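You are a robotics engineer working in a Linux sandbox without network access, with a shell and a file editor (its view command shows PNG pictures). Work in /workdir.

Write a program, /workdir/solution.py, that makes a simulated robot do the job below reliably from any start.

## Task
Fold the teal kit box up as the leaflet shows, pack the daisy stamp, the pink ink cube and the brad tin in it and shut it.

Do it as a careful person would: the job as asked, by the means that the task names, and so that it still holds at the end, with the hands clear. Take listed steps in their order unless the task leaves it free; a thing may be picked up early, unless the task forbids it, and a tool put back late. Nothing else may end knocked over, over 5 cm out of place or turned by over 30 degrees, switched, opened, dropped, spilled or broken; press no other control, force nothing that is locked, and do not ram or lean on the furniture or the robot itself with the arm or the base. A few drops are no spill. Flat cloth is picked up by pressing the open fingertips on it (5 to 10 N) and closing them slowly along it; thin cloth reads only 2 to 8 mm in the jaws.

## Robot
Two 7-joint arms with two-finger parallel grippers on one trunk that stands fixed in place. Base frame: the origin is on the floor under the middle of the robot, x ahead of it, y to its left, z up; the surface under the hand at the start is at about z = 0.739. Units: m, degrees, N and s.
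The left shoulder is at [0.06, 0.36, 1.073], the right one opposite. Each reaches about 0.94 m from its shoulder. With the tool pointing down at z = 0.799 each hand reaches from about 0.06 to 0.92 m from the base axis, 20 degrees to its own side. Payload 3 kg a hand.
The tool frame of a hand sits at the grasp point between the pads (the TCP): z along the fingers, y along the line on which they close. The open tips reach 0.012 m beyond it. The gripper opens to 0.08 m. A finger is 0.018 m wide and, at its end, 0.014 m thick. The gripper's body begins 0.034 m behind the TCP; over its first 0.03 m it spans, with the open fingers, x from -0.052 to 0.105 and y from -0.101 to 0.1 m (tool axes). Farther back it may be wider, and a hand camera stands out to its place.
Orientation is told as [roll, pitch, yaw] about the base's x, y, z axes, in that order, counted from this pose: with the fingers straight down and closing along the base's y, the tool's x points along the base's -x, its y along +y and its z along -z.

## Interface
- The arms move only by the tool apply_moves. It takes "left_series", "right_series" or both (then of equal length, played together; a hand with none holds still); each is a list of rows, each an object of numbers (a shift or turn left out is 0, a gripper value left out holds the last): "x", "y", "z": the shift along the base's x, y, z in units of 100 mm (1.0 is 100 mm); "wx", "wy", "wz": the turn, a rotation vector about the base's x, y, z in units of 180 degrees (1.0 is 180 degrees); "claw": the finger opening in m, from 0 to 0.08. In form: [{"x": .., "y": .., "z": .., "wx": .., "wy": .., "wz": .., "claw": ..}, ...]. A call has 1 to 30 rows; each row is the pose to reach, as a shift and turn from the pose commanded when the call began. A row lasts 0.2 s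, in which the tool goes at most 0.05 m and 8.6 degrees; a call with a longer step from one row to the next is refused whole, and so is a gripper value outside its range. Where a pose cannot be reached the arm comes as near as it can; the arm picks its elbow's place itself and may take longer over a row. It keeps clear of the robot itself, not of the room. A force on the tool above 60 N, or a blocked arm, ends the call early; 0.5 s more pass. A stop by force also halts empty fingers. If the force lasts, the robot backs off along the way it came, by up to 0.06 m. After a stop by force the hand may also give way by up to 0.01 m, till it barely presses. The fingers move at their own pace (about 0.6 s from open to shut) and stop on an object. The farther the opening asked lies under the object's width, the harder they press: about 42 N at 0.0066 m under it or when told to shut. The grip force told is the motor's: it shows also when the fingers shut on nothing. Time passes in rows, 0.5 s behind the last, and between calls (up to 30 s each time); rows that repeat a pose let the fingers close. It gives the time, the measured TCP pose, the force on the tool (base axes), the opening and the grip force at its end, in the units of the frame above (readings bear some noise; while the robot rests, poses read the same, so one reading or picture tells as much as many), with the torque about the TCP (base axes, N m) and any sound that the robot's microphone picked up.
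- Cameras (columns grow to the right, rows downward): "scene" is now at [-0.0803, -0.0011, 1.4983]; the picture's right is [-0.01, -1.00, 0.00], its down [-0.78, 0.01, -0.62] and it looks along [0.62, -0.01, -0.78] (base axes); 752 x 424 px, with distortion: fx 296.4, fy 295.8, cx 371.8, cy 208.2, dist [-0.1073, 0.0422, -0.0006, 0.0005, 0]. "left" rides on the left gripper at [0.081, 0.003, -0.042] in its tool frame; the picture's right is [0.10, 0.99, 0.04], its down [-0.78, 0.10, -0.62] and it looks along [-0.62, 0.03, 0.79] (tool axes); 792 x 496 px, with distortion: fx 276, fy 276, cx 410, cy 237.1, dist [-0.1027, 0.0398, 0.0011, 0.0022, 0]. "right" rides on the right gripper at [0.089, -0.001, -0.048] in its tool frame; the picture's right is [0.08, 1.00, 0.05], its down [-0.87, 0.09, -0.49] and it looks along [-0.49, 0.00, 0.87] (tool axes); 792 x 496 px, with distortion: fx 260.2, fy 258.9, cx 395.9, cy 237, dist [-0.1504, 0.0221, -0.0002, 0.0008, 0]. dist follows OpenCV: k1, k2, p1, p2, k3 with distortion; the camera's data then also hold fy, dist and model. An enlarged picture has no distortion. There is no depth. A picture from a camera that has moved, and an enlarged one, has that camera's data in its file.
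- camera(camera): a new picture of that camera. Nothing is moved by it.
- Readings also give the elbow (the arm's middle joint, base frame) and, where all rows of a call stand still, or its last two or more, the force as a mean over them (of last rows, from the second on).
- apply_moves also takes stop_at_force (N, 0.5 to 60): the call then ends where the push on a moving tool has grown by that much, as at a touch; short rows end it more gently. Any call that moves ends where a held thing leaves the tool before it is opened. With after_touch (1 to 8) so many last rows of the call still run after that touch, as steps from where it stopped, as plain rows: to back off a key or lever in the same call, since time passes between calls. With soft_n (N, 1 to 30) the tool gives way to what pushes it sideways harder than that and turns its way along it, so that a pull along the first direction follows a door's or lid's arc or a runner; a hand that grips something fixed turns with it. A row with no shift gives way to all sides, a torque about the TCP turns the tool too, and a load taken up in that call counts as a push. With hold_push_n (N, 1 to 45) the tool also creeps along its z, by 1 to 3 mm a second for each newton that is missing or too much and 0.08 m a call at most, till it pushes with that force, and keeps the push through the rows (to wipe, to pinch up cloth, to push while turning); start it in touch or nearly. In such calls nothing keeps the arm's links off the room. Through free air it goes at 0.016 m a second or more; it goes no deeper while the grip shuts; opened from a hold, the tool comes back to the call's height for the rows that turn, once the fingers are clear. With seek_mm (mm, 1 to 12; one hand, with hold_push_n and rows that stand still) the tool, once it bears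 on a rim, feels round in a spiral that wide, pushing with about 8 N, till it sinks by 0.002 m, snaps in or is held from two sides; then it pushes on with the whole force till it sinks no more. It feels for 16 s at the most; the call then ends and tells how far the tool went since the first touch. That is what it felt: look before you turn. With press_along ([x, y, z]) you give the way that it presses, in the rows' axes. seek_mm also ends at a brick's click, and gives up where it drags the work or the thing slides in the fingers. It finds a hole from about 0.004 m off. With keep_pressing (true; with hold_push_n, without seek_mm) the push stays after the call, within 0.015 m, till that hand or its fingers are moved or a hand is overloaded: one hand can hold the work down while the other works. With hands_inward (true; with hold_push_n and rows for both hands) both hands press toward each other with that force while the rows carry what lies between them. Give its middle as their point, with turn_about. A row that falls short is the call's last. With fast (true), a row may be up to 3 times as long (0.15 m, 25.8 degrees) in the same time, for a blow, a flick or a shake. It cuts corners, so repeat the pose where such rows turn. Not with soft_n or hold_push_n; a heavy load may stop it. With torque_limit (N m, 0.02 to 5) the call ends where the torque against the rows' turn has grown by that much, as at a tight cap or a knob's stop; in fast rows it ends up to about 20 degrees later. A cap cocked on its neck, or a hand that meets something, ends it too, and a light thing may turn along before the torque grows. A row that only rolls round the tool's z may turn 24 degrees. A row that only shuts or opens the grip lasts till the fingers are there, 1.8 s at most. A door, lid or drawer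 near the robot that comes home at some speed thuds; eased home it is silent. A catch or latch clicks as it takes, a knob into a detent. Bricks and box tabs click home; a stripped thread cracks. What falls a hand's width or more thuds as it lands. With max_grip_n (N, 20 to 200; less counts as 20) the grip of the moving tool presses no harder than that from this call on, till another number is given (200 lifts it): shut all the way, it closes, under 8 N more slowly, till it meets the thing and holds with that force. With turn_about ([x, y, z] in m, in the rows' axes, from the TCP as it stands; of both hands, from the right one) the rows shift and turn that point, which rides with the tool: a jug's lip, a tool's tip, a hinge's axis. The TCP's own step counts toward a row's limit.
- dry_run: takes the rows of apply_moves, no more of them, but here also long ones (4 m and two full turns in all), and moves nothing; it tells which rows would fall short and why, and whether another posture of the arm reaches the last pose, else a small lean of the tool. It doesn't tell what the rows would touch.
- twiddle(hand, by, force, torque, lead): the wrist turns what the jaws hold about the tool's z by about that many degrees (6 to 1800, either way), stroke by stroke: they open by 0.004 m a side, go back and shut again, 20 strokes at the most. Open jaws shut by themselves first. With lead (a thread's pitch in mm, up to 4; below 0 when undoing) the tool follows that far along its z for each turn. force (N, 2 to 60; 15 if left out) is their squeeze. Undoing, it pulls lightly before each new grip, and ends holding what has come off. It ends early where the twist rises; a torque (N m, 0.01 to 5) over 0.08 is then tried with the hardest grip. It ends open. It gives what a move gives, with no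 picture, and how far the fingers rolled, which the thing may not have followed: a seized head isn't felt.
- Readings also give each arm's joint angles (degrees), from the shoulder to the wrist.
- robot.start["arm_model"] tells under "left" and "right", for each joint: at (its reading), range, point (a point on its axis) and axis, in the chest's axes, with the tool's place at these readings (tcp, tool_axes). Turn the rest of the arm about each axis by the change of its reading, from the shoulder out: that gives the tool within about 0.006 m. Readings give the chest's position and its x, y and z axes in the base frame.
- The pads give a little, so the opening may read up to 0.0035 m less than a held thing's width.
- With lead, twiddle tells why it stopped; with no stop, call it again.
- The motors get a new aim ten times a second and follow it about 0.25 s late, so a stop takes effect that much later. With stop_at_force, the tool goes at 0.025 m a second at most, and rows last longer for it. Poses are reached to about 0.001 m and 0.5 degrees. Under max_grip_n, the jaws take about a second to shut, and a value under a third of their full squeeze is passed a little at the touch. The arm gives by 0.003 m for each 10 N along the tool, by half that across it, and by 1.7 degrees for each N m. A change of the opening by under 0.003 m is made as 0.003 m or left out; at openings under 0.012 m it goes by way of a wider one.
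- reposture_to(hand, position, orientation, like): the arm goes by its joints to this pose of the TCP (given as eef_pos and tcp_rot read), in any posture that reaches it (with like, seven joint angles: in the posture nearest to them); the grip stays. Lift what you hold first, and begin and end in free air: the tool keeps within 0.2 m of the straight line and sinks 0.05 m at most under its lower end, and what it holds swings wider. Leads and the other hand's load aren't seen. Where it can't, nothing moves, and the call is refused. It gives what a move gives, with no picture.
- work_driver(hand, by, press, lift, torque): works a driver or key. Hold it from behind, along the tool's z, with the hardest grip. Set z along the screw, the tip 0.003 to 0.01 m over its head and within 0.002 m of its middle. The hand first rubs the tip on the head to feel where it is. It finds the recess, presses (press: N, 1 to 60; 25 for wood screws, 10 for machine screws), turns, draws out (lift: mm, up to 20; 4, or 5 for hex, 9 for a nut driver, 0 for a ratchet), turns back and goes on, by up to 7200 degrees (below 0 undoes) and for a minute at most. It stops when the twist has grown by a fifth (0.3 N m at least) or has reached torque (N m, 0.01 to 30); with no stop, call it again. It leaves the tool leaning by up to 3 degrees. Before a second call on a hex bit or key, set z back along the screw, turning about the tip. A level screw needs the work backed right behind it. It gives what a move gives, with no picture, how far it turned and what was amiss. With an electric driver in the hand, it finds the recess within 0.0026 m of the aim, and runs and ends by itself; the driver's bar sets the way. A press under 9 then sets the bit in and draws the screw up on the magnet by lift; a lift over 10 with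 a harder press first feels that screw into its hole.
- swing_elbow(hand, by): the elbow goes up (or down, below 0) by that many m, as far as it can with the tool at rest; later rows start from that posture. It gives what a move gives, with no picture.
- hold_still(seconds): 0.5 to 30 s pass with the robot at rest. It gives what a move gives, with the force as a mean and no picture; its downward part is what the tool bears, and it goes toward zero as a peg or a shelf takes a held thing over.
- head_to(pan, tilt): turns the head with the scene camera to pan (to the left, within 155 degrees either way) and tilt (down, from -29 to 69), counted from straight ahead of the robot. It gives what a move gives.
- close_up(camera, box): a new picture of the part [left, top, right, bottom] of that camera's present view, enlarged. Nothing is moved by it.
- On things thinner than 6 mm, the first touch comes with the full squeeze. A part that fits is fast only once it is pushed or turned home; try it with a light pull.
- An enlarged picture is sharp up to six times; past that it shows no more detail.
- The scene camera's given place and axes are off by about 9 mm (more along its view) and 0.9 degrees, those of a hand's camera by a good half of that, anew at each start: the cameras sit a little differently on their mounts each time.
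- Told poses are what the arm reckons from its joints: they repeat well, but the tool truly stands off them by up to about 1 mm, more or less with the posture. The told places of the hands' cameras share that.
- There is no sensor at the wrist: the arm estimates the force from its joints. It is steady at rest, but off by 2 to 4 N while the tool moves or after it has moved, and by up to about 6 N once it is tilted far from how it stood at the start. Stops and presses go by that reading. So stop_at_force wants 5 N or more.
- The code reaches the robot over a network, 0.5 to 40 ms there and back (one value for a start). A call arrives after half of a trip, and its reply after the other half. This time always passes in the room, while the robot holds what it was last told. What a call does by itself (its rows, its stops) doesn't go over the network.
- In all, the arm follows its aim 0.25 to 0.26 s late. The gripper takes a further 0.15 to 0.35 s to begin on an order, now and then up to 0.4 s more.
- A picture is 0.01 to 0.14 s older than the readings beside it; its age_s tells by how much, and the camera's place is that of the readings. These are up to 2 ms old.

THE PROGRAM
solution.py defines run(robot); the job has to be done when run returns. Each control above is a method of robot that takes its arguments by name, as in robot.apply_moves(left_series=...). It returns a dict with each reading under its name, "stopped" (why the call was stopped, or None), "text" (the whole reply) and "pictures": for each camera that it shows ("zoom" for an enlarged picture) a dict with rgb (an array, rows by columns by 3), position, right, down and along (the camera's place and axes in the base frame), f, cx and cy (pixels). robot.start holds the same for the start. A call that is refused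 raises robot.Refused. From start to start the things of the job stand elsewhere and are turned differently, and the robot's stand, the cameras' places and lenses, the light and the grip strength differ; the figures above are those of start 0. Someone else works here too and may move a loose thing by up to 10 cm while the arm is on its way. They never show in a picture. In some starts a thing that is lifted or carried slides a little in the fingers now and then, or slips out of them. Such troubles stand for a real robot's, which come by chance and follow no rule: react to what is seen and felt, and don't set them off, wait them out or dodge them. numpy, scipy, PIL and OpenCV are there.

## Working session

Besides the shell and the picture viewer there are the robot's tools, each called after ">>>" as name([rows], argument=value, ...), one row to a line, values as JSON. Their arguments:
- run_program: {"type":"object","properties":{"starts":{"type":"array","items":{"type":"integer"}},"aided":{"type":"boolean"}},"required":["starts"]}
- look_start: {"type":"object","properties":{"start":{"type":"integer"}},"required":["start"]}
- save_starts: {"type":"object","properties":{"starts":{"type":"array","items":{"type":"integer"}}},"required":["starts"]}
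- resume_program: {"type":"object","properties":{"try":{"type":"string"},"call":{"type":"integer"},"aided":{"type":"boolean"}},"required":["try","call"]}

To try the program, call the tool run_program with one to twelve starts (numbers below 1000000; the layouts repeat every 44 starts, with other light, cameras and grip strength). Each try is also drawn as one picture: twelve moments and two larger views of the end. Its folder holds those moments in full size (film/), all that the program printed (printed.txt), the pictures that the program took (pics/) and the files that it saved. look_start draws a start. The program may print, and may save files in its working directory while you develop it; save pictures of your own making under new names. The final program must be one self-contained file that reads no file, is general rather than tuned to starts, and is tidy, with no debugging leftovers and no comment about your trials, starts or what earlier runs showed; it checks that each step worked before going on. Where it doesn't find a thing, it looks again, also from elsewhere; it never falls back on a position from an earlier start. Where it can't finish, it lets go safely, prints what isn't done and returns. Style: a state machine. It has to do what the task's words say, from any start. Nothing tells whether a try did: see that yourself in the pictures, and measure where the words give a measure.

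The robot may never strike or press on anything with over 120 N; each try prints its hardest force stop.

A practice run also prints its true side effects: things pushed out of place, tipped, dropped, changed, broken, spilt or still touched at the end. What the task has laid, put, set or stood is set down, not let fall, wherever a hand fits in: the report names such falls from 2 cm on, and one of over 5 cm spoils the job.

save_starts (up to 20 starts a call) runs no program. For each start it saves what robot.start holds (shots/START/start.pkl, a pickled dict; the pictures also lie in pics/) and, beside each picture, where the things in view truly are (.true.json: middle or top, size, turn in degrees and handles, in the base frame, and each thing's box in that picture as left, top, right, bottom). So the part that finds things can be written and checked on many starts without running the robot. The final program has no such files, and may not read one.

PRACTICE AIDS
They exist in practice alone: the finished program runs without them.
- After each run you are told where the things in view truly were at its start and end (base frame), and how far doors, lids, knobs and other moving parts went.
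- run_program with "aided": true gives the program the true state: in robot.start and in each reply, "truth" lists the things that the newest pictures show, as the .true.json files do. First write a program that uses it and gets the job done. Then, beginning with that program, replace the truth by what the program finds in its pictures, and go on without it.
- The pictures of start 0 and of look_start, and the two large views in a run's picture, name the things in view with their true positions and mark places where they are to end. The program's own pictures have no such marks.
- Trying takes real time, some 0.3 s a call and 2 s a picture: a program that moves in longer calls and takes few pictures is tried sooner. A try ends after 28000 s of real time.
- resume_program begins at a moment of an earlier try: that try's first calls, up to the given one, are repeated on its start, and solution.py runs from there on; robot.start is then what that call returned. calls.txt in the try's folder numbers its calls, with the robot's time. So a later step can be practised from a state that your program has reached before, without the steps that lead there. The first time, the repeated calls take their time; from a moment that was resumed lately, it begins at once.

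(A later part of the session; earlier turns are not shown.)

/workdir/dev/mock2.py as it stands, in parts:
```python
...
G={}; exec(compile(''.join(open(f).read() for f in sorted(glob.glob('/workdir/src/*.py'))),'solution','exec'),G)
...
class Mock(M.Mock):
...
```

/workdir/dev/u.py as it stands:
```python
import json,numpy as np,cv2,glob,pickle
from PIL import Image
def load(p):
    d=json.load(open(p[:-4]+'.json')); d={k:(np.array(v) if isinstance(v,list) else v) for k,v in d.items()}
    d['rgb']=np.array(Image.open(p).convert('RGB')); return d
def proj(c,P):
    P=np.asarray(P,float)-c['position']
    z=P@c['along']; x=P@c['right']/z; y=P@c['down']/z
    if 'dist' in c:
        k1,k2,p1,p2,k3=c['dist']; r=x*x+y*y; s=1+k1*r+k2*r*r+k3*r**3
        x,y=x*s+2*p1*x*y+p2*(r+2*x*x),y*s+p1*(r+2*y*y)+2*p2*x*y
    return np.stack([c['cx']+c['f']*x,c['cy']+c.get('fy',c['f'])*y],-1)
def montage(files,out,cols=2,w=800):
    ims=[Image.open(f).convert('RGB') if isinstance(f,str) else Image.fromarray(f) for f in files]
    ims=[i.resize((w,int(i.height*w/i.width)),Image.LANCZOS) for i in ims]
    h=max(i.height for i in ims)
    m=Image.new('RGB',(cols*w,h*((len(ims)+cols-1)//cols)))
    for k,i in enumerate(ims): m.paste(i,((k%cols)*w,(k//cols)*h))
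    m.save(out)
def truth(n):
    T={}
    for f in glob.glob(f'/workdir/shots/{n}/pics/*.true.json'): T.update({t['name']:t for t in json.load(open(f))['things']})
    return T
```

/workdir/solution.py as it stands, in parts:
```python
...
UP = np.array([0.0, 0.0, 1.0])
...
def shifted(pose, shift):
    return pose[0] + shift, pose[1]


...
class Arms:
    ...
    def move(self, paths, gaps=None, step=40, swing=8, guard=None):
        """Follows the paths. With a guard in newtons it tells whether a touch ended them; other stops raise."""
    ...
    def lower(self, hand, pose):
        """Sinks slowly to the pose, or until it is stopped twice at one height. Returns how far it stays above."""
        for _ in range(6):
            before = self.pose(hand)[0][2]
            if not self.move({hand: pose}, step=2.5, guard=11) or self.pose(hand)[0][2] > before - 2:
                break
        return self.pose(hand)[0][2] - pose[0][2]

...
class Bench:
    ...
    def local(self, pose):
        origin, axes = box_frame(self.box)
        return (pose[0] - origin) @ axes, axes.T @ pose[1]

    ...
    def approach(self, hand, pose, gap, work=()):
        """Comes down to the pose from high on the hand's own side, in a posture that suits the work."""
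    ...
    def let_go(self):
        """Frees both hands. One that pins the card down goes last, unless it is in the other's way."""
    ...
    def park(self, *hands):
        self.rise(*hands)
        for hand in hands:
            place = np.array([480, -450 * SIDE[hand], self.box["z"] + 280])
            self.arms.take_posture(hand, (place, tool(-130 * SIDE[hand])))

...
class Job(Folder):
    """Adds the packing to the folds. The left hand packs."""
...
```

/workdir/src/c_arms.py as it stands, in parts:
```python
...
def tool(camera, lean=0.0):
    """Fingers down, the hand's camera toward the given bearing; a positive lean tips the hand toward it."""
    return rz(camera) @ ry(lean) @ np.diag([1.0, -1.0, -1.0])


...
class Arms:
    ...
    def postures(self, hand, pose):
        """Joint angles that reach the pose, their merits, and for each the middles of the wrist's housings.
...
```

View /workdir/runs/062_start41/film.png

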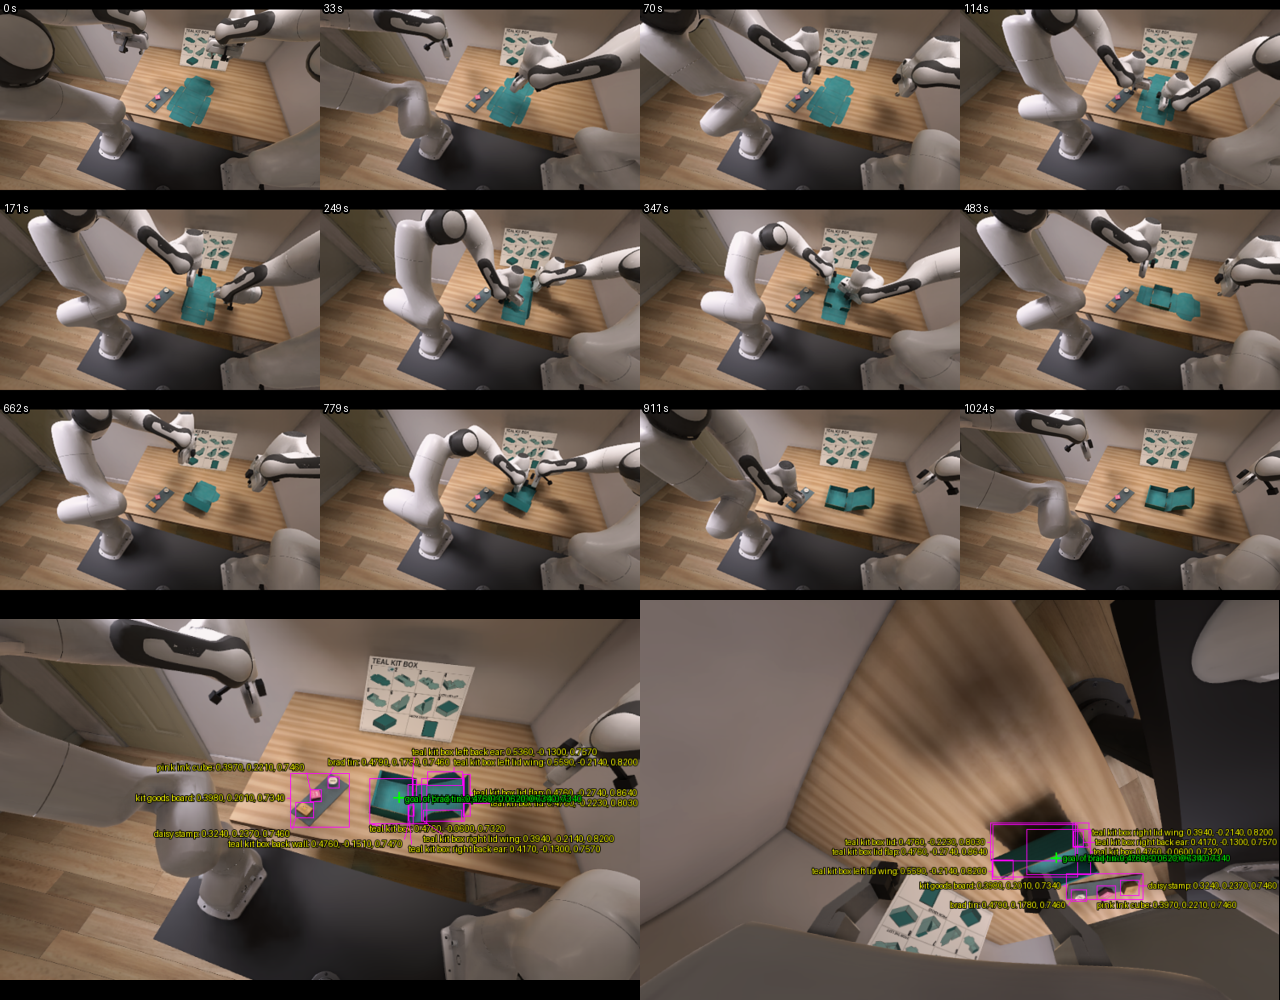

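```bash
cd /workdir && sed -n '440,490p' runs/062_start41/calls.txt | tr '\n' ';'; echo; cat dev/hook.py; cat dev/mock2.py
```

```text
440 824.6 s apply_moves;441 825.6 s hold_still;442 825.6 s close_up;443 825.6 s camera;444 825.7 s camera;445 827.0 s apply_moves;446 829.1 s reposture_to;447 830.8 s reposture_to;448 831.7 s apply_moves;449 831.7 s camera;450 843.1 s reposture_to;451 844.9 s apply_moves;452 845.9 s hold_still;453 845.9 s camera;454 847.9 s apply_moves;455 849.9 s apply_moves;456 851.4 s apply_moves;457 853.0 s reposture_to;458 855.4 s reposture_to;459 856.5 s apply_moves;460 857.5 s hold_still;461 857.5 s close_up;462 857.6 s camera;463 857.6 s camera;464 859.5 s apply_moves;465 861.5 s reposture_to;466 863.9 s reposture_to;467 864.8 s apply_moves;468 864.9 s camera;469 876.9 s reposture_to;470 878.8 s apply_moves;471 879.8 s hold_still;472 879.8 s camera;473 881.8 s apply_moves;474 883.8 s apply_moves;475 885.3 s apply_moves;476 886.7 s reposture_to;477 889.1 s reposture_to;478 890.2 s apply_moves;479 891.2 s hold_still;480 891.2 s close_up;481 891.3 s camera;482 891.3 s camera;483 892.6 s apply_moves;484 894.6 s reposture_to;485 896.2 s reposture_to;486 897.1 s apply_moves;487 897.1 s camera;488 909.0 s reposture_to;489 910.9 s apply_moves;490 911.9 s hold_still;


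# ---- dev hook
import pickle, base64, traceback, time
SH={'right side':'RS','left side':'LS','right front ear':'RFE','left front ear':'LFE','right back ear':'RBE','left back ear':'LBE','front':'FW','top':'WT','inner':'IW','back':'BW','lid':'LID','right wing':'RW','left wing':'LW','flap':'FL'}
TN={**{k:k for k in SH},'front':'front wall','top':'wall top','inner':'inner wall','back':'back wall','right wing':'right lid wing','left wing':'left lid wing','flap':'lid flap'}
class Quit(BaseException): pass
def say(*a,f='log.txt'): open(f,'a').write(' '.join(str(x) for x in a)+'\n')
def fv(v,d=1): return '('+','.join(f'{x:.{d}f}' for x in v)+')'
class Spy:
    def __init__(s,r):
        s._r=r; s.start=r.start; s.Refused=r.Refused; s.n=0; s.T={}; s.A={}; s.job=None; s.bx=''; s.take(r.start); s.k=0
    def take(s,r):
        for t in r.get('truth') or []:
            o=s.T.get(t['name']); s.T[t['name']]=t
            if o and t['name'] in GOODS and (length(np.subtract(o['centre'],t['centre']))>.003 or abs(o['tilt']-t['tilt'])>3):
                d=np.subtract(t['centre'],r.get('left_eef_pos',[0,0,0]))*1000
                say(s.n,' ',t['name'],fv(np.array(t['centre'])*1000,0),t['yaw'],f"t{t['tilt']}",'rel',fv(d,0),f='trace.txt' if length(d)<25 else 'log.txt')
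    def true(s):
        b=s.T.get('teal kit box')
        if not b: return None
        B=flat_blank(b['centre'][0]*1000,b['centre'][1]*1000,s.job.box['z'],b['yaw'])
        for k in SH:
            if 'teal kit box '+TN[k] in s.T: B[k]=s.T['teal kit box '+TN[k]]['now']
        if b['tilt']>4:
            B['tipped']=True; d=rz(B['yaw'])@[0,71.6*(1-cosd(b['tilt'])),0]; B['x']-=d[0]; B['y']-=d[1]
        return B
    def err(s):
        B=s.true(); b=s.job.box
        return np.r_[(rz(-b['yaw'])@[B['x']-b['x'],B['y']-b['y'],0])[:2],wrap(B['yaw']-b['yaw'])]
    def __getattr__(s,name):
        f=getattr(s._r,name)
        def call(**k):
            r=f(**k); s.n+=1; s.take(r)
            if name in('camera','close_up') or not s.job: return r
            st=[x for x in traceback.extract_stack() if x.name in vars(Job) or x.name in vars(Folder) or x.name in ('look_round','slide_blank','survey')]
            hs=[h for h in SIDE if h+'_series' in k or k.get('hand')==h] or [h for h in SIDE if r[h+'_eef_pos'][2]<.9]
            o,B=box_frame(s.job.box); tb=s.true(); a=bx=''
            if tb:
                A={v:round(tb[k]) for k,v in SH.items()}; a=' '.join(f'{k}={v}' for k,v in A.items() if abs(s.A.get(k,0)-v)>1)
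                s.A.update({k:v for k,v in A.items() if abs(s.A.get(k,0)-v)>1}); bx='box'+fv(s.err(),0).replace('-0','0')+(f" t{s.T['teal kit box']['tilt']}" if s.T['teal kit box']['tilt'] else '')
                if bx==s.bx: bx=''
                else: s.bx=bx
            snd=[l[:150] for l in r['text'].split('\n') if any(w in l for w in ('heard','short'))]
            say(s.n,*[r[h+'_joint angles'] for h in SIDE],k.get('like',''),f='joints.txt')
            say(s.n,f'{st[-1].name[:6]}:{st[-1].lineno}' if st else '',name[:4] if name!='apply_moves' else 'P' if 'hold_push_n' in k else '',
                *[h[0].upper()+fv(B.T@(np.array(r[h+'_eef_pos'])*1000-o))+'F'+fv(B.T@r[h+'_ft_force'],0)+f"g{r[h+'_finger_gap']*1000:.0f}" for h in hs],'|',a,bx,(r['stopped'] or '')[:100],snd or '',f='trace.txt')
            return r
        return call
_run,_states,_init,_survey,_glance,_all=run,steps_of,Bench.__init__,Bench.survey,Bench.glance,Bench.view_all_round
_View=View.__init__
def _view(s,camera,picture,mount): _View(s,camera,picture,mount); s.picture={**picture,'rgb':cv2.imencode('.png',np.asarray(picture['rgb'],np.uint8))[1]}
View.__init__=_view
def keep(tag,job,views,**k):
    spy.k+=1; pickle.dump(dict(pics=[(v.camera,v.picture) for v in views],mounts=job.mounts,box=dict(job.box),true=spy.true(),T=spy.T,**k),open(f'{tag}_{spy.n:03d}.pkl','wb'))
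def init(s,robot):
    _init(s,robot); spy.job=s
    if BLOB:
        d=pickle.loads(base64.b64decode(BLOB)); spy.n=d.pop('n'); s.arms.clicks=d.pop('clicks',2*d.pop('locked',0)); s.arms.aim=d.pop('aim'); t=d.pop('table'); d.pop('wall',0); s.arms.wall=t['wall']; d['goods']={k:Found(*v) for k,v in d['goods'].items()}
        s.table=Table.__new__(Table); vars(s.table).update(t); vars(s).update(d); s.overview=s.view('scene')
def report(s,tag,creases=()):
    B=spy.true(); b=s.box
    say(f'#{spy.n}',tag,fv([b[k] for k in PLACE],0) if tag!='glance' else '','err'+fv(spy.err()) if B else '',*[f"{SH[k]}={b[k]:.0f}"+(f"/{B[k]:.0f}" if B else '') for k in SH if k in creases or B and tag!='glance' and abs(B[k]-b[k])>6],f='log.txt' if tag!='glance' or B and np.abs(spy.err()).max()>2.5 else 'trace.txt')
    if B and OPT.get('cheat') and tag!='glance':
        if np.abs(spy.err()).max()>4 or B['tipped']!=b['tipped']: say('  CHEAT place'); b.update({k:B[k] for k in PLACE+('tipped',)})
        for k in SH:
            if abs(B[k]-b[k])>6: say('  CHEAT',k); b[k]=B[k]
def survey(s,*creases):
    spy.creases=creases
    try: _survey(s,*creases)
    except Setback as e:
        say('survey failed',e)
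        if not OPT.get('cheat') or 'made out' not in str(e): raise
    report(s,'survey',creases)
def allround(s,*a):
    V=_all(s,*a); keep('cal' if a else 'sv',s,V,creases=vars(spy).get('creases',())); return V
_bview=Bench.view
def bview(s,camera): spy.view=_bview(s,camera); return spy.view
def glance(s,hand):
    b=dict(s.box)
    try: _glance(s,hand)
    finally: keep('gl',s,[spy.view],before=b)
    report(s,'glance')
_find=find_good
def find_good(view,name,near,reach):
    f=_find(view,name,near,reach); t=spy.T.get(name); keep('gd',spy.job,[view],near=near,reach=reach); k=GOODS[name].turns
    say(f'#{spy.n} find',name,reach,f'{f.score:.2f}',*([fv(f.place[:2]-1000*np.array(t['centre'][:2])),round((f.yaw-t['yaw']+k/2)%k-k/2)] if t else [fv(f.place,0)]),f='trace.txt'); return f
Bench.__init__,Bench.survey,Bench.glance,Bench.view_all_round,Bench.view=init,survey,glance,allround,bview
def steps_of(job):
    def wrapd(name,action):
        def f():
            if name==OPT.get('until'): raise Quit()
            say(f"#{spy.n} {job.arms.reading['clock']:.0f}s == {name}"); say('==',name,f='trace.txt')
            if job.table:
                d={k:v for k,v in vars(job).items() if k not in('arms','overview')}
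                d['goods']={k:tuple(v) for k,v in job.goods.items()}
                d.update(n=spy.n,clicks=job.arms.clicks,aim=job.arms.aim,table={k:v for k,v in vars(job.table).items() if k not in('view','grid','rgb','off_blank')})
                say(f'{spy.n}|{name}|'+base64.b64encode(pickle.dumps(d)).decode(),f='states.txt')
            try: return action()
            except Setback as e:
                say(f'#{spy.n} SETBACK',e,[f'{x.name}:{x.lineno}' for x in traceback.extract_tb(e.__traceback__)][1:4])
                if OPT.get('strict'): raise Quit()
                raise
        return f
    return {n:s._replace(action=wrapd(n,s.action)) for n,s in _states(job).items()}
def run(robot):
    global spy
    spy=Spy(robot)
    try: _run(spy)
    except Quit: pass
    except Exception: say(traceback.format_exc())
    B=spy.true(); say(f"#{spy.n} END {spy.job.arms.reading['clock']:.0f}s",*([f'{v}={B[k]:.0f}' for k,v in SH.items()] if B else []))
_go=Bench.go
def go(s,hand,path,gap=None,**k):
    _go(s,hand,path,gap,**k); fr=traceback.extract_stack()[-2]; T=OPT.get('trip',{}); key=round(spy.start['left_eef_pos'][0],4)
    if key in T and T[key] and T[key][0]==fr.lineno: T[key].pop(0); raise Setback('TRIPPED')
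Bench.go=go
if OPT.get('extra'): exec(OPT['extra'])
if BLOB: Bench.look_round=lambda s:None
"""ideal-perception dry run of the real program: python3 dev/mock2.py [plan] N..."""
import sys; sys.path.insert(0,'/workdir/dev')
import mock as M, numpy as np, pickle, glob, traceback
from u import truth
G={}; exec(compile(''.join(open(f).read() for f in sorted(glob.glob('/workdir/src/*.py'))),'solution','exec'),G)
ROOMS=pickle.load(open('/workdir/dev/rooms.pkl','rb')); PLAN='plan' in sys.argv
def ik(s,q,p,R,n=10):
    q=q.copy(); mid=s.rng.mean(1); half=(s.rng[:,1]-s.rng[:,0])/2
    for i in range(n):
        p1,R1,P,A=s.fk(q); e=np.r_[p-p1,.3*M.Rot.from_matrix(R@R1.T).as_rotvec()]
        if np.linalg.norm(e)<2e-4: break
        J=np.r_[np.cross(A,p1-P).T,.3*A.T]; Ji=J.T@np.linalg.inv(J@J.T+1e-4*np.eye(6))
        stuck=(np.abs(q-mid)>half-.01)&((Ji@e)*(q-mid)>0); J=J*~stuck; Ji=J.T@np.linalg.inv(J@J.T+1e-4*np.eye(6))
        d=Ji@e+(np.eye(7)-Ji@J)@(-.1*((q-mid)/half)**31)*(i<2); q=np.clip(q+d*min(1,.4/np.abs(d).max()),s.rng[:,0],s.rng[:,1])
    return q,np.linalg.norm(e)*1000
M.Arm.ik=ik
class Mock(M.Mock):
    def play(s,rows):
        s.n+=1; W=s.worst; where='>'.join(f'{f.name[:9]}:{f.lineno}' for f in traceback.extract_stack() if f.filename=='solution' and (f.name in vars(G['Job']) or f.name in vars(G['Folder']) or f.name in vars(G['Bench'])) and f.name!='go')
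        def note(k,v,t): W[k]=min(W.get(k,(1e9,'')),(round(float(v)),t+' '+where))
        for i,row in enumerate(rows):
            for h,(p,R,g) in row.items():
                s.cmd[h]=(p,R); s.g[h]=s.g[h] if g is None else max(g,.007)
                if PLAN: continue
                s.q[h],e=s.arm[h].ik(s.q[h],p,R); note('err',-e,h)
                m=np.degrees(np.minimum(s.q[h]-s.arm[h].rng[:,0],s.arm[h].rng[:,1]-s.q[h])); note('joint',m.min(),f'{h[0]}J{m.argmin()+1}')
            if PLAN or (len(rows)-1-i)%5: continue
            sh={h:M.shape(s.arm[h],s.q[h],s.g[h]) for h in s.arm}
            if np.linalg.norm(sh['left'][1]-sh['right'][1])<380: note('clear',*M.clear(sh['left'],sh['right'],False)); note('link',*M.clear(sh['left'],sh['right'],True))
            for h in sh:
                for n,pts,r in sh[h][0]:
                    if n not in('f1','f2'): note('low',pts[:,2].min()-r-s.z,h[0]+n)
                    note('elbw' if n in('elb','up','fore') else 'wall',G['inside_by'](pts[:,:2]@[1,1j],[s.room['end']]).min()-r+45,h[0]+n)
                    lo=pts[pts[:,2]-r<s.z+250]
                    if len(lo): note('leaf',(G['inside_by'](lo[:,:2]@[1,1j],[s.room['leaflet']])+.25*(lo[:,2]-s.z)).min()-r,h[0]+n)
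        s.t+=.2*len(rows)+.5
        if 'v' in sys.argv and not PLAN: print(where[-28:],*[h[0]+str(np.round(1000*s.cmd[h][0]).astype(int))+str(np.degrees(s.q[h]).astype(int)) for h in rows[0]])
        return s.read()
    def apply_moves(s,**k):
        r=M.Mock.apply_moves(s,**k)
        if 'hold_push_n' in k:
            for h in s.arm:
                if h+'_series' in k: r[h+'_ft_force']=[0,0,k['hold_push_n']]; r[h+'_eef_pos'][2]-=.003; s.cmd[h]=(s.cmd[h][0]-[0,0,.003+.00033*k['hold_push_n']],s.cmd[h][1]); r['text']='heard: click, click'
        return r
    def reposture_to(s,hand,position,orientation,like):
        R=M.Rot.from_euler('xyz',orientation,degrees=True).as_matrix()@M.R0; s.q[hand]=np.radians(like); s.t+=2
        return s.play([{hand:(np.array(position),R,None)}])
ONLY=[a[1:] for a in sys.argv if a[0]=='=']
LIM=dict(err=-1,joint=8,clear=10,link=24,low=10,wall=25,elbw=60,leaf=10)
for n in [int(a) for a in sys.argv[1:] if a.isdigit()]:
    m=Mock(n); m.room=ROOMS[n]; job=G['Job'](m); job.box=dict(m.room['box']); T=job.table=G['Table'].__new__(G['Table']); vars(T).update(m.room); T.things=[T.board]; T.wall=(T.end[0],T.end[1]+30); job.arms.wall=T.wall
    job.glance=lambda h:None; job.feel=lambda h,p:job.go(h,p)*0; job.close_up=job.view=lambda *a:None; job.survey=lambda *a:job.view_all_round()
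    def catch(*a,f=job.catch_edge):
        try: f(*a)
        except G['Setback']: pass
        return 0
    job.catch_edge=catch; out=[]; way=T.way_to
    def way_to(site,box,sh):
        P=way(site,box,sh); p=P[-1] if len(P) else np.array([box[k] for k in('x','y','yaw')]); pl=G['placed']; fp=G['footprint'](box)
        t=f"({p[0]:.0f},{p[1]:.0f},{p[2]:.0f})"; r=max(np.abs(pl(w,p)-sh[h][:2]@[1,1j]).max() for h,w in site.wrists.items())
        c=T.clearance(pl(np.r_[fp,site.sweep],p)).min(); su=G['inside_by'](pl(site.support,p),[T.front,T.end]).min(); pc=T.clearance(pl(fp,P[2:])).min() if len(P)>2 else 99
        t+=f'r{r:.0f}'*int(r>735)+f'c{c:.0f}'*int(c<18)+f's{su:.0f}'*int(su<10)+f'p{pc:.0f}'*int(pc<8)
        if not out or out[-1].split(')')[0]!=t.split(')')[0]: out.append(t)
        return P
    T.way_to=way_to; bad=[]; m.worst={}; job.survey()
    for name,st in G['steps_of'](job).items():
        if 'find' in name or 'pack' in name: continue
        m.worst={}; PLAN='plan' in sys.argv or bool(ONLY) and not any(o in name for o in ONLY)
        try: st.action(); job.survey()
        except G['Setback'] as e: bad.append(f'   {name} SETBACK {e}')
        bad+=[f'   {name}: {k} {v[0]} {v[1]}' for k,v in m.worst.items() if v[0]<LIM[k]]
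    if bad or not ONLY: print(n,*out,'' if PLAN else f'calls {m.n} t {m.t:.0f}'); [print(b) for b in bad]
```

```bash
cd /workdir && ls shots | tr '\n' ' '; cat > dev/t22.py <<'F'
import sys; sys.path.insert(0,'/workdir/dev'); sys.argv=sys.argv[:1]
from mock2 import *
globals().update({k:G[k] for k in ('tool','UP','shifted','rz','turn','put')})
m=Mock(0); job=G['Job'](m); A=job.arms
print(A.limits['left'].T, A.shoulder)
for xy,yaw in (((324,237),71),((331,181),9),((322,170),31),((369,198),92)):
  for cam in (yaw+np.arange(0,360,90)):
    row=[]
    for z in (758.5,780,828):
        p=(np.array([*xy,z]),tool(cam)); q,me,_=A.postures('left',p); i=me.argmax(); row.append(f"{me[i]:5.0f} {q[i].round().astype(int)}")
    print(xy,cam,*row)
F
python3 dev/t22.py
```

```text
0 1 10 11 12 13 14 15 16 17 18 19 2 20 21 22 23 24 25 26 27 28 29 3 30 31 32 33 34 35 36 37 38 39 4 44 45 46 47 48 49 5 50 51 52 53 54 55 56 57 58 59 6 60 62 63 64 7 8 9 [[-164.  -99. -164.    6. -164.  -33. -209.]
 [ 164.   99.  164.  174.  164.  179.  119.]] {'left': array([  59.9,  360.1, 1072.9]), 'right': array([  59.9, -359.9, 1072.9])}
(324, 237) 71    13 [-56  35  56 161 -94  28 -20]    10 [-62  30  64 164 -86  27 -25]     5 [-86  30  90 169 -71  32 -37]
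(324, 237) 161    13 [-56  35  56 161 -94  28  70]    10 [-62  30  64 164 -86  27  65]     5 [-86  30  90 169 -71  32  53]
(324, 237) 251    12 [  7  26  31 149 120 -15 -15]     8 [ -7  26  45 150 120 -21 -16]   -13 [138  20 -95 170  61  23  55]
(324, 237) 341    13 [ -56   35   56  161  -94   28 -110]    10 [ -62   30   64  164  -86   27 -115]     5 [ -86   30   90  169  -71   32 -127]
(331, 181) 9    18 [-42  35  54 156 -88  28 -76]    15 [-49  33  62 159 -82  29 -81]    11 [-68  30  84 163 -68  32 -92]
(331, 181) 99    18 [-42  35  54 156 -88  28  14]    15 [-49  33  62 159 -82  29   9]    11 [-68  30  84 163 -68  32  -2]
(331, 181) 189    15 [-42  35  54 156 -88  28 104]    15 [-49  33  62 159 -82  29  99]    11 [-68  30  84 163 -68  32  88]
(331, 181) 279    18 [ -42   35   54  156  -88   28 -166]    15 [ -49   33   62  159  -82   29 -171]    11 [ -68   30   84  163  -68   32 -182]
(322, 170) 31    17 [-37  34  53 157 -87  26 -52]    15 [-46  32  62 159 -82  28 -56]    11 [-66  30  84 163 -68  33 -67]
(322, 170) 121    17 [-37  34  53 157 -87  26  38]    15 [-46  32  62 159 -82  28  34]    11 [-66  30  84 163 -68  33  23]
(322, 170) 211     8 [ 10  32  37 143 120 -22 -48]     4 [  0  31  47 144 120 -26 -49]     8 [-65  24  85 164 -62  27 109]
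(322, 170) 301    17 [ -37   34   53  157  -87   26 -142]    15 [ -46   32   62  159  -82   28 -146]    11 [ -66   30   84  163  -68   33 -157]
(369, 198) 92    20 [-44  36  53 153 -83  28  -2]    19 [-50  34  60 155 -78  29  -6]    15 [-67  31  80 159 -66  33 -15]
(369, 198) 182    20 [-44  36  53 153 -83  28  88]    19 [-50  34  60 155 -78  29  84]    15 [-67  31  80 159 -66  33  75]
(369, 198) 272    20 [ -44   36   53  153  -83   28 -182]    19 [ -50   34   60  155  -78   29 -186]    14 [ -68   33   80  159  -68   35 -194]
(369, 198) 362    20 [-44  36  53 153 -83  28 -92]    19 [-50  34  60 155 -78  29 -96]    15 [ -67   31   80  159  -66   33 -105]
```

>>> save_starts(starts=[40,41,42,43])

```text
shots/40: start.pkl, pics/000_scene.true.json, pics/000_right.true.json, pics/000_left.true.json
shots/41: start.pkl, pics/000_scene.true.json, pics/000_right.true.json, pics/000_left.true.json
shots/42: start.pkl, pics/000_scene.true.json, pics/000_right.true.json, pics/000_left.true.json
shots/43: start.pkl, pics/000_scene.true.json, pics/000_right.true.json, pics/000_left.true.json
```

```bash
cd /workdir && cat dev/x_goods.py | head -30; cat > dev/x_probe.py <<'F'
def run(robot):
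    job=Job(robot); A=job.arms; job.box.update(x=476,y=-60,z=730.7,yaw=-180); job.park('left','right')
    for cam in (71,161,251,341):
        g=(np.array([324,237,757.2]),tool(cam)); home=(np.array([529,-60,754.2+70]),tool(-180+180*(g[1][0,0]>0)))
        try:
            job.approach('left',job.local(shifted(g,70*UP)),80,[job.local(home)]); print(cam,'hover',A.reading['left_joint angles'])
            A.move({'left':shifted(g,22*UP)},step=15); print(cam,'22',A.reading['left_joint angles'])
            A.lower('left',g); print(cam,'down',A.reading['left_joint angles'])
            A.move({'left':[shifted(g,70*UP),home]},step=30); print(cam,'home',A.reading['left_joint angles'])
        except Setback as e:
            print(cam,e,A.reading['left_joint angles'],A.reading['left_eef_pos'],[l for l in A.reading['text'].split('\n') if 'short' in l])
        job.let_go(); job.park('left')
F
cat src/*.py dev/x_probe.py > solution.py
```

```text
def _run(robot):
    job=Job(robot); job.look_round(); job.park('right'); rs=np.random.RandomState(1)
    for name in GOODS:
      for k in range(2):
        try:
            job.look_for(name); g=job.pick(name)
            if k==0:
                P=np.array([g.pose[0]+r*heading(a) for r in (70,100,130) for a in range(0,360,15)]); card=placed(footprint(job.box),np.array([job.box[q] for q in PLACE]))
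                ok=(job.table.clearance(flat(P))>35)&(inside_by(flat(P),[job.table.front])>50)&(np.abs(flat(P)[:,None]-card).min(1)>55)&(np.abs(np.abs(flat(P)-(60+360j))-520)<170)
                p=(job.ground(P[ok][rs.randint(ok.sum())])+GRIP_HEIGHT*UP,g.pose[1])
            else: p=job.slot(name,g)
            say(name,'set',job.set_down(name,g,p)); job.arms.grip('left',80); job.check_below(name,p[0])
            if k: job.packed.add(name)
        except Setback as e: say(spy.n,'SETBACK',e); job.arms.grip('left',70); job.rise('left')
    job.park('left')
```

>>> run_program(starts=[41], aided=true)

```text
start 41: the program ran to its end; ended at 72 s after 29 calls; force stops 0; side effects: none; picture: runs/064_start41/film.png
truly, at the start (base frame, m): teal kit box middle [0.428, -0.019, 0.732], turned -102.0 degrees; daisy stamp middle [0.324, 0.237, 0.746], turned 71.0 degrees; teal kit box inside top [0.43, -0.019, 0.734], turned -102.0 degrees; pink ink cube middle [0.397, 0.221, 0.746], turned 31.0 degrees; brad tin middle [0.479, 0.178, 0.746], turned 108.0 degrees; teal kit box right lid wing middle [0.593, -0.157, 0.732], turned to 0.0 degrees (shut 90.0, open 0.0); teal kit box lid middle [0.611, -0.058, 0.732], turned to 0.0 degrees (shut 90.0, open 0.0); teal kit box lid flap middle [0.696, -0.077, 0.732], turned to 0.0 degrees (shut 90.0, open 0.0); teal kit box right back ear middle [0.498, -0.147, 0.732], turned to 0.0 degrees (shut 90.0, open 0.0); teal kit box back wall middle [0.522, -0.039, 0.732], turned to -0.0 degrees (shut 90.0, open 0.0); teal kit box left lid wing middle [0.636, 0.039, 0.732], turned to 0.0 degrees (shut 90.0, open 0.0); teal kit box left back ear middle [0.545, 0.07, 0.732], turned to 0.0 degrees (shut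 90.0, open 0.0); teal kit box right side middle [0.405, -0.127, 0.732], turned to 0.0 degrees (shut 90.0, open 0.0); kit box leaflet middle [0.937, -0.045, 0.863], turned -83.0 degrees; kit goods board middle [0.398, 0.201, 0.734], turned 68.0 degrees; teal kit box left side middle [0.452, 0.09, 0.732], turned to -0.0 degrees (shut 90.0, open 0.0)
truly, at the end (base frame, m): teal kit box middle [0.428, -0.019, 0.732], turned -102.0 degrees; daisy stamp middle [0.324, 0.237, 0.746], turned 71.0 degrees; teal kit box inside top [0.43, -0.019, 0.734], turned -102.0 degrees; pink ink cube middle [0.397, 0.222, 0.746], turned 31.0 degrees; brad tin middle [0.479, 0.178, 0.746], turned 108.0 degrees; kit goods board middle [0.398, 0.201, 0.734], turned 68.0 degrees; teal kit box right back ear middle [0.498, -0.147, 0.732], turned to 0.0 degrees (shut 90.0, open 0.0); teal kit box right lid wing middle [0.593, -0.157, 0.732], turned to 0.0 degrees (shut 90.0, open 0.0); teal kit box right side middle [0.405, -0.127, 0.732], turned to 0.0 degrees (shut 90.0, open 0.0)
truly, parts that move: teal kit box right lid wing turns from 90 (shut) to 0 (open) degrees: 0 at the start, 0 to 0 on the way, 0 at the end; teal kit box lid turns from 90 (shut) to 0 (open) degrees: 0 at the start, 0 to 0 on the way, 0 at the end; teal kit box lid flap turns from 90 (shut) to 0 (open) degrees: 0 at the start, 0 to 0 on the way, 0 at the end; teal kit box right back ear turns from 90 (shut) to 0 (open) degrees: 0 at the start, 0 to 0 on the way, 0 at the end; teal kit box back wall turns from 90 (shut) to 0 (open) degrees: -0 at the start, -0 to -0 on the way, -0 at the end; teal kit box left lid wing turns from 90 (shut) to 0 (open) degrees: 0 at the start, 0 to 0 on the way, 0 at the end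; teal kit box left back ear turns from 90 (shut) to 0 (open) degrees: 0 at the start, 0 to 0 on the way, 0 at the end; teal kit box right side turns from 90 (shut) to 0 (open) degrees: 0 at the start, 0 to 0 on the way, 0 at the end
71 hover [-96.6, 11.6, 107.8, 172.2, -44.4, 15.9, -54.2]
71 a pose was out of reach [-72.7, 3.0, 90.1, 173.5, -23.4, 7.2, -68.3] [0.324, 0.2377, 0.8098] ['left hand out of reach, approached as far as the arm can: row 2 (row 2: joint 4 at its end (1 is at the shoulder); short by 0.006 m and 0.0 degrees)']
161 hover [-95.9, 11.8, 106.8, 172.1, -45.4, 15.9, 36.7]
161 a pose was out of reach [-70.9, 3.4, 87.6, 173.2, -25.5, 7.4, 23.1] [0.3243, 0.2372, 0.8099] ['left hand out of reach, approached as far as the arm can: row 2 (row 2: joint 4 at its end (1 is at the shoulder); short by 0.006 m and 0.0 degrees)']
251 hover [136.3, 24.1, -91.8, 169.3, 65.6, 26.5, 52.4]
251 22 [102.4, 23.4, -56.0, 163.8, 82.1, 19.3, 38.3]
251 down [98.9, 26.4, -51.7, 162.0, 88.3, 20.4, 33.3]
251 home [80.1, 44.0, -41.1, 106.4, 39.3, 45.8, 17.6]
341 hover [-96.2, 11.7, 107.2, 172.1, -45.3, 16.1, -143.5]
341 a pose was out of reach [-71.9, 2.5, 90.1, 173.6, -20.9, 6.9, -159.9] [0.3246, 0.2374, 0.8097] ['left hand out of reach, approached as far as the arm can: row 2 (row 2: joint 4 at its end (1 is at the shoulder); short by 0.006 m and 0.0 degrees)']
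```

View /workdir/runs/062_start251076/film.png

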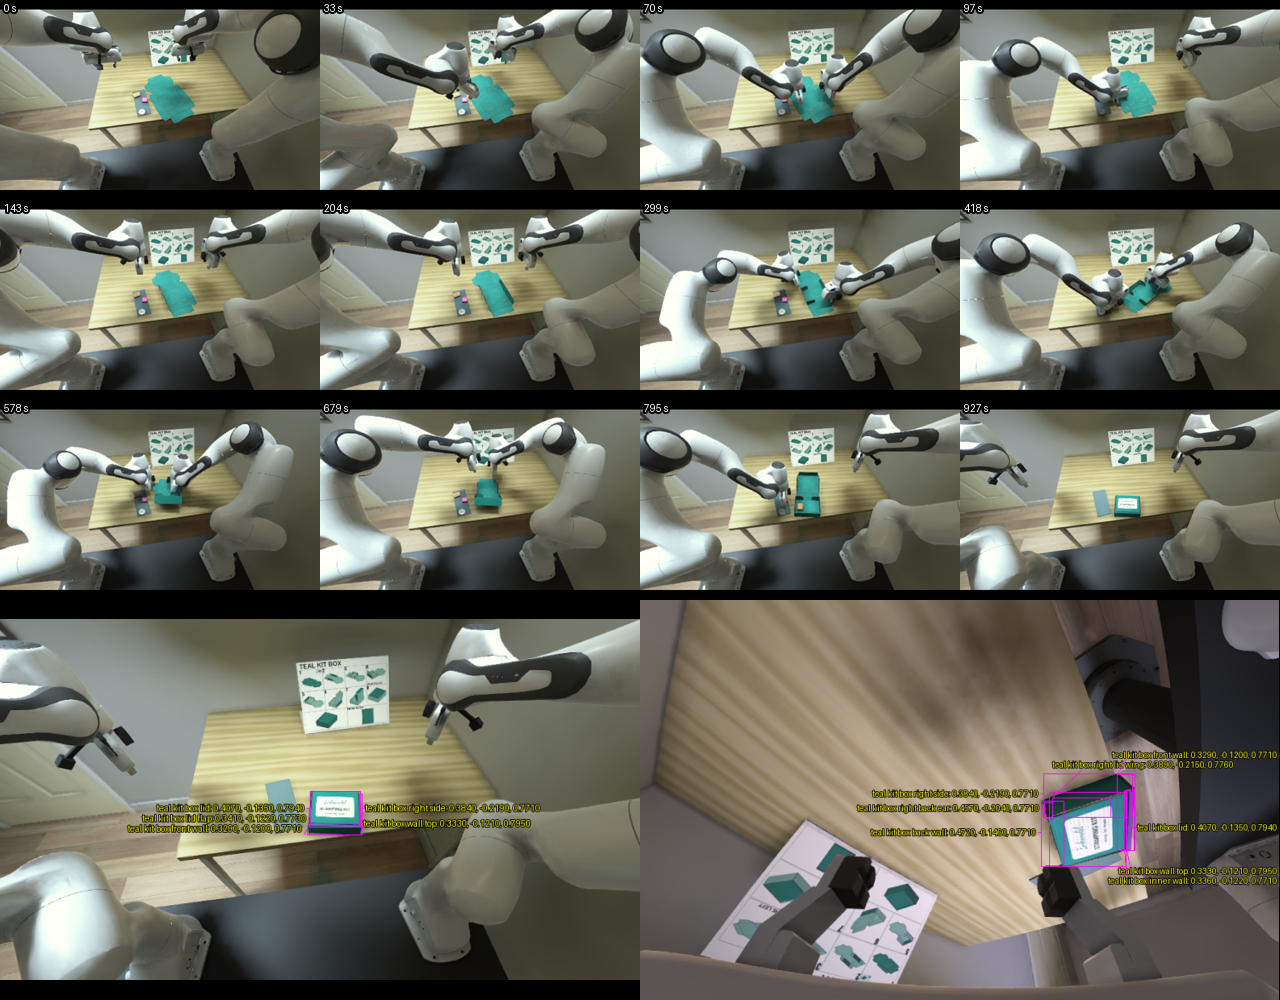

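```bash
cd /workdir && cp bak/solution062.py solution.py && python3 - <<'F'
import sys; sys.path.insert(0,'/workdir/dev')
from u import truth
import numpy as np
R=[]
for n in list(range(61))+[62,63,64]:
    T=truth(n); r=[]
    for k in ('daisy stamp','pink ink cube','brad tin'):
        if k in T:
            c=np.array(T[k]['centre'][:2])*1000; r.append((round(np.hypot(*(c-[60,360]))),round(np.hypot(*(c-[60,-360])))))
    R.append((min(r),max(r),n))
print(sorted(R)[:8]); print(sorted(R,key=lambda x:x[1])[-5:])
for n in (0,44,5,49): T=truth(n); print(n,[(T[k]['centre'][:2],T[k]['yaw']) for k in ('daisy stamp','pink ink cube','brad tin') if k in T])
F
```

```text
[((291, 653), (457, 682), 41), ((324, 573), (459, 625), 19), ((324, 573), (459, 625), 63), ((324, 591), (446, 650), 42), ((325, 605), (480, 664), 40), ((335, 671), (511, 669), 15), ((335, 672), (511, 669), 59), ((349, 638), (497, 608), 6)]
[((572, 688), (737, 797), 1), ((572, 688), (737, 797), 45), ((668, 820), (741, 766), 55), ((668, 820), (742, 766), 11), ((662, 728), (758, 903), 32)]
0 [([0.675, 0.104], -36.0), ([0.612, 0.163], -105.0), ([0.527, 0.157], -147.0)]
44 [([0.675, 0.104], -36.0), ([0.612, 0.163], -105.0), ([0.527, 0.157], -147.0)]
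5 [([0.389, 0.159], -40.0), ([0.487, 0.141], -60.0), ([0.548, 0.145], 65.0)]
49 [([0.389, 0.159], -40.0), ([0.487, 0.141], -60.0), ([0.548, 0.145], 65.0)]
```

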